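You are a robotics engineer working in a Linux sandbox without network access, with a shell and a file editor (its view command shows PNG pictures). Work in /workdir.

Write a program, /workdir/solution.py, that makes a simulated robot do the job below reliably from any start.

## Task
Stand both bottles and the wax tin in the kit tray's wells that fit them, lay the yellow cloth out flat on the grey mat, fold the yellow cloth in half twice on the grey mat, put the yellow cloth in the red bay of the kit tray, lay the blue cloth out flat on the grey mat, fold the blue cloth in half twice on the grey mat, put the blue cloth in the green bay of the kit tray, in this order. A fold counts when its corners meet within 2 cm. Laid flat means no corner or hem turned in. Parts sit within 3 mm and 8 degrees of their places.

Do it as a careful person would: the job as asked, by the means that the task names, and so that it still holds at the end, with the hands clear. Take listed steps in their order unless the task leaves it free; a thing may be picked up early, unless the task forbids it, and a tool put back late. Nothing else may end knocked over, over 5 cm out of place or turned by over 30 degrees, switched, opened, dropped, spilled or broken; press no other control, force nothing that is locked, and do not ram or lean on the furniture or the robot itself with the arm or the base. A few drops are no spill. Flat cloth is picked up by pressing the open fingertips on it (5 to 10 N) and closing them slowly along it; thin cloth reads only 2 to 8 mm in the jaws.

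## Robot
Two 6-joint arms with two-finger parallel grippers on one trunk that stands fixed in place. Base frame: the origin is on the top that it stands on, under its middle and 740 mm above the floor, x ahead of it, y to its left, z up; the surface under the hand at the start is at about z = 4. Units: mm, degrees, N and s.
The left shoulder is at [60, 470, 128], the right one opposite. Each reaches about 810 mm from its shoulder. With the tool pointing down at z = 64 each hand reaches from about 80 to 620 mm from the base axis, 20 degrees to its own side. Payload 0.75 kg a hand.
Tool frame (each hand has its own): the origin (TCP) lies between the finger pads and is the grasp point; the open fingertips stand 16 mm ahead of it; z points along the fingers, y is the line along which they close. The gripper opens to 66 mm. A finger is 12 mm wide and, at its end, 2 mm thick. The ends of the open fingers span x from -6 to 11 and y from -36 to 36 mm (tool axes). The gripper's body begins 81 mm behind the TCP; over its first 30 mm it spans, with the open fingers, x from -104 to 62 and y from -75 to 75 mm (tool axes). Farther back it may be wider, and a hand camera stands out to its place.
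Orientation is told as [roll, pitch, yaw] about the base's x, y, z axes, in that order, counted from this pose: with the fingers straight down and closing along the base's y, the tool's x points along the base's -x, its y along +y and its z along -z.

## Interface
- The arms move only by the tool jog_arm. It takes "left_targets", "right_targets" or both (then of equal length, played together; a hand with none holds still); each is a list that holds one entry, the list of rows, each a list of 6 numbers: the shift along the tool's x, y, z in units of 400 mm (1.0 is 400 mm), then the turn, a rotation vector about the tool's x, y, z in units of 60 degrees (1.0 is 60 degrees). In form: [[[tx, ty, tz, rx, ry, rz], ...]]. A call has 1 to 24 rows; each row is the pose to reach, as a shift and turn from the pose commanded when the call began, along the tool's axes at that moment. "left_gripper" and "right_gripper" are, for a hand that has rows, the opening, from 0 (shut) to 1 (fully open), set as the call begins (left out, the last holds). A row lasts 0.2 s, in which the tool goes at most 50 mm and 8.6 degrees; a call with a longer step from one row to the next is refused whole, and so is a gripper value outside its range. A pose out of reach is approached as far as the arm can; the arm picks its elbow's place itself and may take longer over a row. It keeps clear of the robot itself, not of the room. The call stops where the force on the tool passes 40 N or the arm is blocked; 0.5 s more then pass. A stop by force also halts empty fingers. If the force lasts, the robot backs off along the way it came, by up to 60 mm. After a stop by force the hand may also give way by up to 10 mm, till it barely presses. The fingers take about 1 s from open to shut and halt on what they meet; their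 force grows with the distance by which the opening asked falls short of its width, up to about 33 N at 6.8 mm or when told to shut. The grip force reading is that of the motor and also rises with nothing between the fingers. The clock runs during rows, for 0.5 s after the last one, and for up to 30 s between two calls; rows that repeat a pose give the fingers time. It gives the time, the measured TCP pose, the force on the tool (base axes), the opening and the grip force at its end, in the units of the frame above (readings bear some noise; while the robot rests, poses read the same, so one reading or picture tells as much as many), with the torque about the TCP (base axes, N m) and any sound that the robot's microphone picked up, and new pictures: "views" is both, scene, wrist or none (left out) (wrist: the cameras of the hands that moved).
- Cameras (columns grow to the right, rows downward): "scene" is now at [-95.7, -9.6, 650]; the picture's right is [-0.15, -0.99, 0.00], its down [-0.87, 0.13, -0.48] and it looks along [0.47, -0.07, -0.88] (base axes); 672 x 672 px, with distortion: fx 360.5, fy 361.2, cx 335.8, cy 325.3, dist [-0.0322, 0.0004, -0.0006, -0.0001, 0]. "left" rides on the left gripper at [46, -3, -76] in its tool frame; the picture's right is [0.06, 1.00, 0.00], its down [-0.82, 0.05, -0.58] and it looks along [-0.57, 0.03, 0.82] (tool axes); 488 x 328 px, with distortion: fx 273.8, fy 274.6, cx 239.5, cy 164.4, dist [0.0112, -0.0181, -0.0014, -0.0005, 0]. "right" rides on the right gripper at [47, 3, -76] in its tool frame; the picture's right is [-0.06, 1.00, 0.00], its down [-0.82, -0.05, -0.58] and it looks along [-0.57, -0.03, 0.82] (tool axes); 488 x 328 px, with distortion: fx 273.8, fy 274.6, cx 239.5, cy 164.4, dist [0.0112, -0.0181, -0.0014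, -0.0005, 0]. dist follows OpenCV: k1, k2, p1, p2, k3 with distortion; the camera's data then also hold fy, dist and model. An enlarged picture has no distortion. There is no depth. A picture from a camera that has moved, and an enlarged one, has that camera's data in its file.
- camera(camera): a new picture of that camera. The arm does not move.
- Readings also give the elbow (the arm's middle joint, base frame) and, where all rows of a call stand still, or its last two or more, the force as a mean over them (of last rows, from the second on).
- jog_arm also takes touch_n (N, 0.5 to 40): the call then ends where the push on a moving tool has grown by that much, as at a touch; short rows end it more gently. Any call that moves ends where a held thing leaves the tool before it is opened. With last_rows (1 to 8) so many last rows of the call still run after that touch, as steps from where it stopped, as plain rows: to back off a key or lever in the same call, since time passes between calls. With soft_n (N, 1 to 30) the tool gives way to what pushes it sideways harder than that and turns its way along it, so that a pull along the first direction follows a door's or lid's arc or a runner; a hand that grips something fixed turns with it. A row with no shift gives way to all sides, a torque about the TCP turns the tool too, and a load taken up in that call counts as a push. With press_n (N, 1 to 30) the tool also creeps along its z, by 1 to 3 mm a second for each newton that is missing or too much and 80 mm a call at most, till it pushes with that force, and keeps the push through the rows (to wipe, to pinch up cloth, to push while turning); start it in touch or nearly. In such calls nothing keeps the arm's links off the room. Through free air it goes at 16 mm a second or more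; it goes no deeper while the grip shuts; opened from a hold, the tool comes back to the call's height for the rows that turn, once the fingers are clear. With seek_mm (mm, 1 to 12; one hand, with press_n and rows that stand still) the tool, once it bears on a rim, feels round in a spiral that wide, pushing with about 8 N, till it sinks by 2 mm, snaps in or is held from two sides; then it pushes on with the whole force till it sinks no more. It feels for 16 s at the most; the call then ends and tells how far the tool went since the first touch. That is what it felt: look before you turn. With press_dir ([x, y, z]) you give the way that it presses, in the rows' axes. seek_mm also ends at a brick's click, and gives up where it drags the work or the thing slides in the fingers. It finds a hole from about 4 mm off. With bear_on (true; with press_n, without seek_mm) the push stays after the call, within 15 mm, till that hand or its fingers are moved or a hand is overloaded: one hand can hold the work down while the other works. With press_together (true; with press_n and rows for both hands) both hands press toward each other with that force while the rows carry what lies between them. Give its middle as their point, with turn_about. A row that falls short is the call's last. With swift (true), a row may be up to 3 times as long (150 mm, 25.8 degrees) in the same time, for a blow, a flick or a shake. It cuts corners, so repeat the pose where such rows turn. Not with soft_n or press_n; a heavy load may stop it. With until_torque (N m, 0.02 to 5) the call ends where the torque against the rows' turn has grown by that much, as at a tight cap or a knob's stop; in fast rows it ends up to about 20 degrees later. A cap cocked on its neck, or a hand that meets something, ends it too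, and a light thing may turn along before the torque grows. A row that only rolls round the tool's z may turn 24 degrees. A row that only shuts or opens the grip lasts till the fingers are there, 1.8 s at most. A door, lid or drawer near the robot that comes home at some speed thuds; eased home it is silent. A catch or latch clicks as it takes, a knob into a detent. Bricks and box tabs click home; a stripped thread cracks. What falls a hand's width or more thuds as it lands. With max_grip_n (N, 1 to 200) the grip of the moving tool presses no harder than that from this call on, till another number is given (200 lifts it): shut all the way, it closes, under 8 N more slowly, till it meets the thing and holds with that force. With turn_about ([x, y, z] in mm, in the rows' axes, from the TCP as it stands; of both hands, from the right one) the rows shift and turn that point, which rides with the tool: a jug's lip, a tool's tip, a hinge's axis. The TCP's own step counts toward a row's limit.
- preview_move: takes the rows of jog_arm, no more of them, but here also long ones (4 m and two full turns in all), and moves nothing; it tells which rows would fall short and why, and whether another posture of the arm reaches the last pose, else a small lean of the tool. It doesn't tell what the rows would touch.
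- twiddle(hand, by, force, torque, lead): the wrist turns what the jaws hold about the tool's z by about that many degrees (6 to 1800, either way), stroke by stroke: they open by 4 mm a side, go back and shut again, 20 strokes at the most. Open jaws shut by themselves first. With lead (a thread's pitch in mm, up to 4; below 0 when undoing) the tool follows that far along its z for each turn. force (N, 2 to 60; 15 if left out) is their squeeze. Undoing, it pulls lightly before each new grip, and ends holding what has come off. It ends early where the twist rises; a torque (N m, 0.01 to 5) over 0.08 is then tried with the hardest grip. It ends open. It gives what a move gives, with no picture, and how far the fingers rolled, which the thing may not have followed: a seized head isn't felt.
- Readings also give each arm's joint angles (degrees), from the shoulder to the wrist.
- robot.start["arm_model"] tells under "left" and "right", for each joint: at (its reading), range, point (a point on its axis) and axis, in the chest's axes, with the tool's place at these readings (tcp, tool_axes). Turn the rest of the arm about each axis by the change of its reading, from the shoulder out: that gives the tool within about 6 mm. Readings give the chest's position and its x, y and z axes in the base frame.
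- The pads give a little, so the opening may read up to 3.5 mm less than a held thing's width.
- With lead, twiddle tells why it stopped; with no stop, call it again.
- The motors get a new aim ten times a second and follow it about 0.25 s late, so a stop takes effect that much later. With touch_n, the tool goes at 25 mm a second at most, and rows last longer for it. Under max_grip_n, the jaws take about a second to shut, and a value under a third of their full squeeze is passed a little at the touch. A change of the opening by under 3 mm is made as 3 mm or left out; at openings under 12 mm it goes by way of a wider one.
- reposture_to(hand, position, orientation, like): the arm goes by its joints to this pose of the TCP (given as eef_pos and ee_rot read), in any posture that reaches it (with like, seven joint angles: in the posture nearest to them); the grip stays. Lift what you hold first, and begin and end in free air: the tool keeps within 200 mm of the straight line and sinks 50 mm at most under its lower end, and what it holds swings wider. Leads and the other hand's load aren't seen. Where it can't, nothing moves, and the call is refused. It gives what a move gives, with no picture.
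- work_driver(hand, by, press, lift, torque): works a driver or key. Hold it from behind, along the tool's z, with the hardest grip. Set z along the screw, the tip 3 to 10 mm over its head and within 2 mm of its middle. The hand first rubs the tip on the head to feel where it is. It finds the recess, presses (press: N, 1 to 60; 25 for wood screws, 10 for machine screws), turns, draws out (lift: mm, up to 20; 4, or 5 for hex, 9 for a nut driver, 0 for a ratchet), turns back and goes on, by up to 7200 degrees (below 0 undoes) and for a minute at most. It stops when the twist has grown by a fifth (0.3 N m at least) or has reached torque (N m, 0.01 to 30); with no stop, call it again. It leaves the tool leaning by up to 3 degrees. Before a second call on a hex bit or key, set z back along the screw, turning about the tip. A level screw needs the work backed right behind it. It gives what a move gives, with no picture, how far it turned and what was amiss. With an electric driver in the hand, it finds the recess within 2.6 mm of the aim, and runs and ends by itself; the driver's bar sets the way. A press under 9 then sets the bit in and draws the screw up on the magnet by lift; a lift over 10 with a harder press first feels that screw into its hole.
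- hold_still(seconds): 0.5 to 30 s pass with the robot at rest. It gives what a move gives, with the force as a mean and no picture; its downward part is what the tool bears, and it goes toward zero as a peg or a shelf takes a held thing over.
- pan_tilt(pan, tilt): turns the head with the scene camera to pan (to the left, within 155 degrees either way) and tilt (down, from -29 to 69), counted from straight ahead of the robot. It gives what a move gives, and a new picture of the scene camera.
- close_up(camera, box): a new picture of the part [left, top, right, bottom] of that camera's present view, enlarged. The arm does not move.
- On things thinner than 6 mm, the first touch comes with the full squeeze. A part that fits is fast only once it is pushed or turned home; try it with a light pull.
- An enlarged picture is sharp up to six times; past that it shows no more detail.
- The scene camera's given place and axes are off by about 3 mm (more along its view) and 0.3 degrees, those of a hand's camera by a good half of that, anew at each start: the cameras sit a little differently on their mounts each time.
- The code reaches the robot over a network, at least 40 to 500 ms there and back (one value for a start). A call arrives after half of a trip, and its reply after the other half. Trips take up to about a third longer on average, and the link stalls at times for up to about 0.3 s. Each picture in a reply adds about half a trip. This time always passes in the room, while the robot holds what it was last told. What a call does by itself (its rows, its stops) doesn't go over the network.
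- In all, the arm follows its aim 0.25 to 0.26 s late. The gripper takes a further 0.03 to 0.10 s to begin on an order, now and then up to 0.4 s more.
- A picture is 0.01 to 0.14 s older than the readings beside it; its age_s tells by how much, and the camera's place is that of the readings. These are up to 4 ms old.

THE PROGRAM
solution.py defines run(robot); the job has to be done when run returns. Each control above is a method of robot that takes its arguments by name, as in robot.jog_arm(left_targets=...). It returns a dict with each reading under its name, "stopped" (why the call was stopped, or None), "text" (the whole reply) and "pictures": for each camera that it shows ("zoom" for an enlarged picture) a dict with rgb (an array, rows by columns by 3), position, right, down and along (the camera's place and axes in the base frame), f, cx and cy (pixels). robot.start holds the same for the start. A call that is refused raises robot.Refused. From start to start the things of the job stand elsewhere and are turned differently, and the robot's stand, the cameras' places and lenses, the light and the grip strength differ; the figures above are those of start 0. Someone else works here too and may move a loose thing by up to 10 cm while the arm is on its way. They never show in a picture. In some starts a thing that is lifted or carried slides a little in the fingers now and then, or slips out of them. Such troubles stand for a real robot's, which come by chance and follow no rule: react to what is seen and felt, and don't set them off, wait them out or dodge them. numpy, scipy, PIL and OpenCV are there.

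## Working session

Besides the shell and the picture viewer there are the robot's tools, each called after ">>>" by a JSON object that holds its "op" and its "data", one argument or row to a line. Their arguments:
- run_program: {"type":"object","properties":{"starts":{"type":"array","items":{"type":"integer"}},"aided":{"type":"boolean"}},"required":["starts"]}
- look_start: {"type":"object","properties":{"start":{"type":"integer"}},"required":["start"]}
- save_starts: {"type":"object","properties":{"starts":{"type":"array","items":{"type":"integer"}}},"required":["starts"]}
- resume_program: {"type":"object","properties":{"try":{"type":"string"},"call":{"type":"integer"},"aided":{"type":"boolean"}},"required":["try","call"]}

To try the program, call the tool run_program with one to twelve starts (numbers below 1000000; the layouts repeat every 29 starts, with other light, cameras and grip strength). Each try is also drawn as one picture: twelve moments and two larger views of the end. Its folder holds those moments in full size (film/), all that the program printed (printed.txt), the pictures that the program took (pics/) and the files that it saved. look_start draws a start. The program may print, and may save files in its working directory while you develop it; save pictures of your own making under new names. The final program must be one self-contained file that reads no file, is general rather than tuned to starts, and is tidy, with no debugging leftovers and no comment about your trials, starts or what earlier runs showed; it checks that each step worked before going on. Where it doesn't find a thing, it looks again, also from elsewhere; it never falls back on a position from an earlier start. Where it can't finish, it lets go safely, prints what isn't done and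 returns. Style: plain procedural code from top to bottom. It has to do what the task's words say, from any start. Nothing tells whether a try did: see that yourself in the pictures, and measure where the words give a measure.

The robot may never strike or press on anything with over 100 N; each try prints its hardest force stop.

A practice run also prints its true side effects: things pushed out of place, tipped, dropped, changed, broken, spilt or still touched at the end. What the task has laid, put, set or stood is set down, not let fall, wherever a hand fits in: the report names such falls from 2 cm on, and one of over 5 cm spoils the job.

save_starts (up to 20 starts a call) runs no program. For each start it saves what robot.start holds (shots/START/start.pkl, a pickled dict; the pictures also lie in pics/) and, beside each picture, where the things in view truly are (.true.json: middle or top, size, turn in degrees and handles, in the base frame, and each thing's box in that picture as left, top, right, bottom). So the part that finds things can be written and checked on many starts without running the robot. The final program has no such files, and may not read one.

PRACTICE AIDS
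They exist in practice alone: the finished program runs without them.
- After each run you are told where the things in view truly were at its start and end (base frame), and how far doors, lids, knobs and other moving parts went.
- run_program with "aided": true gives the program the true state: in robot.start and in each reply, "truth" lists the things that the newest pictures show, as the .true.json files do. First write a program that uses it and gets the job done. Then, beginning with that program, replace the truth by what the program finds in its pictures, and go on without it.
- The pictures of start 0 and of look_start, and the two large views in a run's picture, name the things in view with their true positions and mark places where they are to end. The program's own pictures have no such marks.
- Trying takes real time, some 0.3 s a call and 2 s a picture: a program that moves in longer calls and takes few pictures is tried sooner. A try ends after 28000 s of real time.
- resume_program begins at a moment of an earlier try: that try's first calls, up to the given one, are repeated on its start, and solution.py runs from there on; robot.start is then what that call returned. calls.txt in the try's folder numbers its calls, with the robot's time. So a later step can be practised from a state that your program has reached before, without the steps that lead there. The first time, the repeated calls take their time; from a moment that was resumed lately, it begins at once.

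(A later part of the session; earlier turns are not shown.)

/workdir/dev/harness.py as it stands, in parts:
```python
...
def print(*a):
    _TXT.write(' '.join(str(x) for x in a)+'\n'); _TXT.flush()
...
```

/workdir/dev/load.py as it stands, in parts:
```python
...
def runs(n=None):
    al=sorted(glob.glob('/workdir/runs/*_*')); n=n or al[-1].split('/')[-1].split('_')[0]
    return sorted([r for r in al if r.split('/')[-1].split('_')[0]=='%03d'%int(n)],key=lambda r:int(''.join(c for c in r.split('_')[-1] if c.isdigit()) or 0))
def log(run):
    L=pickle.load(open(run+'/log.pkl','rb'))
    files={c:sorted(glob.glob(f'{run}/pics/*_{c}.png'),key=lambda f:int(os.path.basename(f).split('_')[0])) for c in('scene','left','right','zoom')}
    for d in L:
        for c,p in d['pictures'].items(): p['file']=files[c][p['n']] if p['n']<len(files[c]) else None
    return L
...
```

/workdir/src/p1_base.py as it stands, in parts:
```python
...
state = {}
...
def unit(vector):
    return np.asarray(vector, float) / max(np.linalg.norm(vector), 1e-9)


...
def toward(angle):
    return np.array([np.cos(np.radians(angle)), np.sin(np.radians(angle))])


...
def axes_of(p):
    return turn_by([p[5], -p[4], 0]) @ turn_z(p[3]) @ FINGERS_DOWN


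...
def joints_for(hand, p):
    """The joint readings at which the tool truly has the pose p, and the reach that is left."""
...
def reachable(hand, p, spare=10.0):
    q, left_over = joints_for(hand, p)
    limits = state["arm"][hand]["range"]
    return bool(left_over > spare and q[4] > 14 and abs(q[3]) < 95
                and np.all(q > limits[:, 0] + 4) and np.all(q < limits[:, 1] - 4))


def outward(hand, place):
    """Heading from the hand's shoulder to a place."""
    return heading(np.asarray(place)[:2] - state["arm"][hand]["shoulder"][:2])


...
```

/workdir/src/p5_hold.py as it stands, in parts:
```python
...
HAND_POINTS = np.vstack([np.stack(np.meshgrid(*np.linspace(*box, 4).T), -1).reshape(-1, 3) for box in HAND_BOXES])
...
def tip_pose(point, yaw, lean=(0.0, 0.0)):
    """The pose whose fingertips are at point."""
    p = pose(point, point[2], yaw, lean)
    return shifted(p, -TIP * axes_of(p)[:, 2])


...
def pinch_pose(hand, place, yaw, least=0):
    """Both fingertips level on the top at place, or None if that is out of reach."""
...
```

```bash
cd /workdir; for s in 13 17 22; do echo == $s; awk '/FOLD1/{f=1} /FOLD2/{f=0} f' runs/020_start$s/log.txt | grep -E 'PINCH|HOLD|press>stay|through' | sed 's/  */ /g; s/\[ /[/g; s/do_cloth>//; s/pinch_pair>pinch>//' | cut -c1-210; done; tail -12 runs/020_start18/log.txt | cut -c1-220; python3 - <<'E'
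import json,glob
for t in json.load(open(glob.glob('/workdir/shots/0/*scene*.true.json')[0]))if 0 else []: print(t)
import pickle
L=pickle.load(open('/workdir/runs/020_start20/log.pkl','rb'))
for t in [d for d in L if d.get('truth') and len(d['truth'])>5][-1]['truth']: print({k:v for k,v in t.items() if k not in('box',)})
E
```

```text
== 13
#152 press>stay t=249.2 w=3 |l n3 [493.9 66.8 21.8 -50.4 3.2 -3.5] F[8.1, -6.4, 8.0] g34.5/0.0 |r n3 [468.7 -172.9 21.6 65.1 0.3 0.1] F[-4.2, -3.7, 4.1] g35.4/0.1
#153 press>stay t=251.3 w=6 |l n2 [486.2 57.7 22. -51.2 3.2 -4.2] F[3.2, -5.0, 7.4] g0.0/18.2 |r n2 [465.6 -170.6 21.5 65.5 -0.2 0. ] F[-5.2, -1.9, 10.4] g0.4/26.1
#154 press>stay t=252.9 w=3 |l n2 [502.3 71.8 22.1 -49.3 4.2 -3.8] F[13.5, -8.7, 7.9] g42.8/0.1
#158 press>stay t=257.1 w=4 |l n3 [491.2 62.8 22. -50.7 3. -3.6] F[-3.3, 4.3, 8.7] g43.3/0.2
#159 press>stay t=258.7 w=5 |l n2 [482. 51.6 21.9 -51.2 2.9 -4.4] F[6.3, -9.4, 8.4] g0.0/19.4
#160 press>stay t=260.5 w=5 |l n2 [496.4 66.5 21.7 -49.8 3.3 -4.1] F[12.5, -7.9, 9.4] g51.1/0.1
#164 press>stay t=264.8 w=3 |l n3 [487.3 61.3 21.9 -50.5 3. -3.5] F[8.9, -6.0, 7.1] g51.5/0.0
#165 press>stay t=270.6 w=12 |l n2 [483.8 53.6 21.9 -50.9 3.6 -4.3] F[4.3, -5.0, 8.6] g1.6/4.0
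 PINCH {'left': 16, 'right': 0} [1.6, 0.4]
#166 fold_across>through>move t=273.1 w=7 right:22 left:7 |l n23 [445.7 58.9 43.9 -65.7 14. -14.9] F[0.5, -1.0, 0.2] g0.0/0.0 |r n23 [434.5 -164.9 52.1 77.4 16.5 13.4] F[1.0, 1.3, 0.8] g0.3/26.0 STOP stopped in
 HOLD [('l', 0.0, [56.0, 17.0, -24.0]), ('r', 0.3, [0.0, 3.0, 5.0])] [15. 42. 5. 8.]
#288 press>stay t=474.0 w=3 |l n3 [502.2 105. 22.8 -44.6 1. -0.8] F[-1.6, 0.8, 3.0] g44.5/0.1 |r n3 [503.7 -131.3 21.5 45.2 0. 0.1] F[-3.8, -3.5, 4.8] g43.4/0.0
#289 press>stay t=476.0 w=6 |l n2 [501.2 101. 21.2 -44.9 1.2 -1.3] F[0.5, -1.2, 12.5] g1.6/25.8 |r n2 [497. -122.5 21.5 46.2 0. 0.1] F[-3.5, -0.5, 8.3] g1.6/25.8
 PINCH {'left': 0, 'right': 0} [1.6, 1.6]
#290 fold_across>through>move t=481.4 w=17 right:24 left:8 |l n23 [285.6 99.7 37. -134.6 5.1 -8. ] F[-5.1, 7.9, -0.4] g1.3/26.1 |r n23 [283.7 -125. 41. 133.7 5.5 7.8] F[-5.8, -7.5, 0.0] g1.6/25.5
 HOLD [('l', 1.3, [-2.0, 3.0, 12.0]), ('r', 1.6, [-6.0, 3.0, 10.0])] [35. 8. 5. 33.]
== 17
#190 press>stay t=369.7 w=2 |l n3 [459.9 111.8 20. -40.3 0.1 -0.1] F[-0.2, 0.7, 7.5] g43.5/0.0 |r n3 [484.7 -118.1 20.6 50. 0.1 0.2] F[-4.3, -3.0, 8.9] g42.6/0.0
#191 press>stay t=375.7 w=10 |l n2 [452.6 103.6 19.8 -41.2 0.1 -0.2] F[-6.3, 2.4, 8.6] g2.1/33.1 |r n2 [479.9 -111.9 20.5 50.5 0.1 0.3] F[-2.7, -0.7, 8.9] g0.0/16.0
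#192 press>stay t=377.6 w=3 |r n2 [493.3 -126.9 20.7 48.7 0.7 -0. ] F[-4.7, -6.8, 6.6] g50.6/0.1
#196 press>stay t=382.6 w=3 |r n3 [482.8 -114.7 20.8 49.7 0.7 0.7] F[10.0, 7.9, 2.1] g51.0/0.1
#197 press>stay t=388.7 w=11 |r n2 [479.9 -108.3 20.8 50.2 1. 1.6] F[-3.6, -1.9, 7.2] g0.0/17.1
#198 press>stay t=390.7 w=4 |r n2 [493.7 -121.3 21.3 48.7 2. 1.5] F[8.9, 2.9, 7.4] g58.2/0.0
#202 press>stay t=395.7 w=3 |r n3 [483. -111.6 26. 49.5 1.4 0.9] F[5.2, 4.3, 2.6] g58.8/0.0
#203 press>stay t=397.6 w=4 |r n2 [482.3 -111.9 22.7 49.5 1.4 1. ] F[4.1, 1.6, 1.9] g0.0/22.4
 PINCH {'left': 0, 'right': 16} [2.1, 0.0]
#204 fold_across>through>move t=403.5 w=16 |l n24 [262.8 95.3 46. -129.1 6.3 -10.9] F[-3.7, 6.8, 0.6] g1.9/33.1 |r n24 [278.8 -110.9 52. 130.6 7.4 11.2] F[-4.5, -6.6, -0.1] g0.0/22.6
#205 fold_across>through>move t=404.5 w=4 right:22 left:7 |l n1 [257.9 94.4 39.8 -134. 4.6 -8.3] F[-5.5, 7.3, -0.1] g1.9/33.4 |r n1 [274.6 -111.5 46.3 134.7 5.5 8.7] F[-3.7, -7.6, -1.1] g0.0/22.4
 HOLD [('l', 1.9, [-0.0, -1.0, -0.0]), ('r', 0.0, [-23.0, -28.0, -18.0])] [5. 13. 16. 24.]
#355 press>stay t=707.1 w=2 |l n3 [481.2 41.8 23.5 -46.5 6.3 -6.5] F[-1.9, 3.1, -0.2] g35.1/0.1 |r n3 [478.8 -182.5 16.6 95.3 0.4 0.1] F[1.4, 1.9, 7.4] g35.3/0.7
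#356 press>stay t=709.3 w=7 |l n2 [483.3 38.6 21.2 -46.5 6.9 -7.2] F[-11.5, 11.2, 6.0] g0.0/25.5 |r n2 [479. -182.7 16.5 95. 0.3 0.5] F[2.4, 2.3, 8.7] g1.5/33.3
#357 press>stay t=711.2 w=5 |l n2 [492.4 44. 21.3 -46. 7.5 -7.2] F[4.3, -0.8, 8.8] g42.4/0.0
#361 press>stay t=716.2 w=2 |l n3 [479.8 38.8 22.8 -46.9 5.9 -6.7] F[2.5, -3.8, 3.5] g42.8/0.0
#362 press>stay t=718.0 w=3 |l n2 [481.2 37.7 21.3 -46.9 6.3 -6.9] F[1.1, 0.5, 5.0] g0.0/17.7
#363 press>stay t=719.9 w=3 |l n2 [490.7 46.1 21.4 -45.8 6.8 -6.6] F[3.9, -1.1, 7.1] g50.8/0.0
#367 press>stay t=724.9 w=2 |l n3 [476.7 35.7 21.2 -47. 6. -6.5] F[10.6, -10.3, 6.8] g51.0/0.1
#368 press>stay t=727.4 w=4 |l n2 [471.8 27.8 20.9 -47.4 6.4 -7.1] F[-8.5, 7.2, 9.6] g1.7/32.9
 PINCH {'left': 16, 'right': 0} [1.7, 1.5]
#369 fold_across>through>move t=732.9 w=13 right:24 left:8 |l n23 [267.1 36.3 39.1 -134. 2.2 -4.2] F[-5.8, 8.9, 0.5] g1.9/33.2 |r n23 [247. -181.4 43.5 134.7 2.7 4. ] F[-3.3, -2.8, -0.5] g1.5/33.2
 HOLD [('l', 1.9, [6.0, 5.0, -0.0]), ('r', 1.5, [5.0, -8.0, 21.0])] [49. 23. 10. 1.]
== 22
#134 press>stay t=236.5 w=3 |l n3 [463.3 115.7 21.2 -36.5 0.1 0.1] F[-0.4, 1.1, 5.7] g42.5/0.1 |r n3 [493.3 -118.4 22.1 52.2 0.3 0.1] F[7.4, 5.8, 12.5] g42.8/0.3
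#135 press>stay t=238.4 w=4 |l n2 [457. 108. 21.1 -36.9 -0.1 -0.2] F[4.2, -6.0, 9.7] g0.0/25.4 |r n2 [485. -107.2 22.2 53. 0.1 0.6] F[8.5, 10.9, 8.6] g1.4/32.6
#136 press>stay t=240.2 w=4 |l n2 [469.8 124. 21.3 -35.2 0.2 0.4] F[-4.0, 7.2, 6.9] g50.8/0.1
#140 press>stay t=245.1 w=3 |l n3 [461.5 109.9 21.2 -36.1 1. -1. ] F[4.0, -3.4, 8.0] g51.1/0.0
#141 press>stay t=247.4 w=6 |l n2 [458.9 104.4 21.3 -36.1 1.2 -1.5] F[4.2, -4.5, 9.0] g0.0/25.2
#142 press>stay t=249.4 w=5 |l n2 [475.7 123.5 21.7 -34.9 1.9 -0.9] F[10.5, -2.2, 9.1] g58.0/0.1
#146 press>stay t=254.3 w=4 |l n3 [462.8 104.8 21.9 -35.7 1.5 -1.3] F[2.5, -1.5, 3.8] g59.0/0.0
#147 press>stay t=260.2 w=14 |l n2 [460. 99.5 21.4 -36.2 1.6 -1.8] F[-4.2, 2.6, 7.9] g2.2/6.2
 PINCH {'left': 16, 'right': 0} [2.2, 1.4]
#148 fold_across>through>move t=265.9 w=14 |l n24 [273.2 64.9 42.8 -129.4 10.1 -18.4] F[-3.2, 9.1, -0.2] g2.2/5.5 |r n24 [279.5 -142.1 49.9 129.3 12.3 17.6] F[-4.3, -7.3, -0.7] g1.4/32.9
#149 fold_across>through>move t=266.9 w=3 right:24 left:7 |l n1 [268.7 63.6 38.3 -134.7 8.7 -16.9] F[-4.3, 8.2, -0.3] g2.2/6.0 |r n1 [273.1 -141.9 42.5 133.5 10.7 16. ] F[-3.7, -7.5, -1.4] g1.4/33.3
 HOLD [('l', 2.2, [1.0, 1.0, 2.0]), ('r', 1.4, [4.0, -4.0, -0.0])] [25. 27. 11. 11.]
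#288 press>stay t=521.4 w=2 |l n3 [467. 76.8 21.1 -46.3 0.2 -0.1] F[5.0, -4.9, 7.5] g34.9/0.1 |r n3 [458.5 -165. 21.8 43.9 0.2 -0.1] F[-7.0, -6.1, 8.6] g34.9/0.0
#289 press>stay t=523.7 w=5 |l n2 [458.5 67.4 21.4 -47.2 0.1 -0.5] F[-7.1, 4.6, 10.7] g1.4/33.0 |r n2 [452.6 -157.6 21.9 44.7 -0.1 0.1] F[-6.5, -2.5, 10.1] g0.0/25.4
#290 press>stay t=525.6 w=4 |r n2 [466.5 -172.7 22.2 42.8 0.7 -0.2] F[1.0, -2.5, 8.3] g42.5/0.0
#294 press>stay t=530.7 w=2 |r n3 [459.5 -155.6 26.7 44.6 1.8 1.5] F[1.6, 0.6, 4.1] g42.8/0.1
#295 press>stay t=532.5 w=3 |r n2 [459.6 -155.5 22.4 44.6 1.9 1.6] F[3.0, 0.7, 6.5] g0.0/24.6
#296 press>stay t=534.2 w=3 |r n2 [470.3 -166.7 22.6 43.2 2.7 1.4] F[-0.8, -4.5, 6.5] g50.8/0.1
#300 press>stay t=539.1 w=3 |r n3 [453.4 -156.5 23.6 44.2 0.9 0.9] F[2.5, 1.5, 3.9] g51.1/0.0
#301 press>stay t=541.3 w=5 |r n2 [453.6 -155.1 22. 44.1 1.1 1.2] F[0.6, 0.5, 12.4] g0.0/25.6
 PINCH {'left': 0, 'right': 16} [1.4, 0.0]
#302 fold_across>through>move t=546.9 w=12 right:26 left:8 |l n23 [241.1 78.7 36.8 -133.2 4.3 -8.1] F[-4.1, 9.3, 0.6] g1.4/32.9 |r n23 [236.8 -149.3 40.2 134.7 4.5 8.2] F[-3.7, -7.2, -0.3] g0.0/25.4
 HOLD [('l', 1.4, [-5.0, -2.0, 12.0]), ('r', 0.0, [-2.0, -8.0, -3.0])] [5. 21. 7. 33.]
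    state["reply"] = state["robot"].jog_arm(**order)
                     ~~~~~~~~~~~~~~~~~~~~~~^^^^^^^^^
  File "solution.py", line 1614, in call
    t=_tm.time(); r=getattr(s.r,name)(**kw); d=_keep(r,name,kw)
                    ~~~~~~~~~~~~~~~~~^^^^^^
           ~~~~~~~~~~~~^^
Refused: row 15 steps farther than a row can; nothing moved

{'name': 'white polish bottle', 'centre': [516.0, -421.0, 60.0], 'size': [38.0, 38.0, 110.0], 'yaw': 76.0, 'tilt': 0, 'foot_top_z': [5.0, 115.0]}
{'name': 'lemon oil bottle', 'centre': [405.0, -420.0, 48.0], 'size': [29.0, 29.0, 85.0], 'yaw': 124.0, 'tilt': 0, 'foot_top_z': [5.0, 90.0]}
{'name': 'wax tin', 'centre': [294.0, -420.0, 22.0], 'size': [50.0, 50.0, 34.0], 'yaw': 160.0, 'tilt': 0, 'foot_top_z': [5.0, 39.0]}
{'name': 'yellow cloth', 'centre': [311.0, -289.0, 10.0], 'corners': [[369.0, -351.0, 19.0], [380.0, -234.0, 6.0], [252.0, -235.0, 15.0], [247.0, -352.0, 6.0]], 'top_z': 25.0, 'own_corners': [[252.0, -235.0, 15.0], [264.0, -227.0, 6.0], [254.0, -233.0, 25.0], [262.0, -231.0, 15.0]], 'lies_open': 0.25}
{'name': 'grey mat', 'top': [395.0, -10.0, 4.0], 'size': [330.0, 330.0], 'yaw': -90.0}
{'name': 'red bay of the kit tray', 'top': [317.0, -297.0, 5.0], 'size': [177.0, 171.0], 'yaw': -90.0}
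{'name': 'blue cloth', 'centre': [483.0, -283.0, 9.0], 'corners': [[552.0, -342.0, 16.0], [548.0, -218.0, 7.0], [420.0, -226.0, 8.0], [433.0, -353.0, 7.0]], 'top_z': 31.0, 'own_corners': [[425.0, -225.0, 21.0], [435.0, -226.0, 18.0], [420.0, -226.0, 8.0], [418.0, -240.0, 22.0]], 'lies_open': 0.26}
{'name': 'green bay of the kit tray', 'top': [494.0, -298.0, 5.0], 'size': [177.0, 171.0], 'yaw': -90.0}
{'name': 'kit tray', 'centre': [405.0, -331.0, 12.0], 'size': [256.0, 360.0, 23.0], 'yaw': -90.0, 'tilt': 0, 'foot_top_z': [0.0, 23.0]}
```

```bash
cd /workdir; cp -r src dev/src_020; cat > /tmp/r.py <<'E'
import sys; sys.path.insert(0,'/workdir/dev')
from tips import *
L=log(runs(20)[8]); state.update(pickle.loads(L[200]['state']))
for x in (225,275,310):
  print(x,[ (y,None if p is None else round(np.linalg.norm(p[4:]))) for y in (40,60,80,90,100,110,120,130) for p in [pinch_pose('right',np.array([x,y]),0)]])
def best(hand,pt,yaw,tilt):
    out=outward(hand,pt)
    for lean in range(0,76,3):
        p=tip_pose(pt,yaw,lean*toward(out)+tilt)
        if reachable(hand,p,14): return lean,joints_for(hand,p)[0][3:].round(),round((HAND_POINTS[64:]@axes_of(p).T+p[:3])[:,2].min())
for T in (25,35):
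  for x in (190,275,400,485):
    way=1 if x>350 else -1
    for y in (30,85): print(T,'left',x,y,best('left',np.array([x,y,13.]),-135 if way<0 else -45,T*unit([-way,-1])),best('left',np.array([x,y,13.]),45 if way<0 else -45+180,T*unit([-way,-1])))
  for x in (225,310): print(T,'B',best('right',np.array([x,-150,15.]),0,T*np.array([0,1.])),best('right',np.array([x,-150,15.]),180,T*np.array([0,1.])))
print(state['arm']['right']['range'])
E
python3 /tmp/r.py
```

```text
225 [(40, 0), (60, 0), (80, 0), (90, 8), (100, 16), (110, 28), (120, None), (130, None)]
275 [(40, 0), (60, 0), (80, 12), (90, 20), (100, 28), (110, 36), (120, None), (130, None)]
310 [(40, 0), (60, 8), (80, 20), (90, 28), (100, 36), (110, None), (120, None), (130, None)]
25 left 190 30 (0, array([-25.,  33., -34.]), 42) (0, array([-25.,  33., 146.]), 42)
25 left 190 85 (0, array([-28.,  28., -32.]), 42) (0, array([-28.,  28., 148.]), 42)
25 left 275 30 (0, array([-17.,  31., -53.]), 42) (0, array([-17.,  31., 127.]), 42)
25 left 275 85 (0, array([-18.,  26., -55.]), 42) (0, array([-18.,  26., 125.]), 42)
25 left 400 30 (0, array([27., 77., -9.]), 42) (3, array([ 28.,  72., 169.]), 39)
25 left 400 85 (0, array([ 28.,  73., -16.]), 42) (0, array([ 28.,  73., 164.]), 42)
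25 left 485 30 (9, array([ 28.,  79., -12.]), 31) (9, array([ 28.,  79., 168.]), 34)
25 left 485 85 (0, array([ 26.,  90., -13.]), 42) (0, array([ 26.,  90., 167.]), 42)
25 B (0, array([35., 27., 26.]), 44) (0, array([  35.,   27., -154.]), 44)
25 B (0, array([36., 35., 16.]), 44) (0, array([  36.,   35., -164.]), 44)
35 left 190 30 (0, array([-52.,  26.,  -6.]), 27) (6, array([ -74.,   22., -164.]), 17)
35 left 190 85 (0, array([-61.,  23.,   2.]), 27) (3, array([ -72.,   22., -166.]), 22)
35 left 275 30 (0, array([-43.,  20., -26.]), 27) (0, array([-43.,  20., 154.]), 27)
35 left 275 85 (0, array([-52.,  15., -20.]), 27) (0, array([-52.,  15., 160.]), 27)
35 left 400 30 (0, array([ 37.,  79., -15.]), 27) (0, array([ 37.,  79., 165.]), 27)
35 left 400 85 (0, array([ 37.,  76., -22.]), 27) (0, array([ 37.,  76., 158.]), 27)
35 left 485 30 (12, array([ 39.,  77., -20.]), 13) (12, array([ 39.,  77., 160.]), 17)
35 left 485 85 (3, array([ 36.,  88., -19.]), 24) (3, array([ 36.,  88., 161.]), 25)
35 B (0, array([68., 24., -9.]), 29) (0, array([ 68.,  24., 171.]), 29)
35 B (0, array([59., 33., -9.]), 29) (0, array([ 59.,  33., 171.]), 29)
[[-175.  175.]
 [-104.   70.]
 [   2.  178.]
 [-175.  175.]
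 [-105.  126.]
 [-175.  175.]]
```

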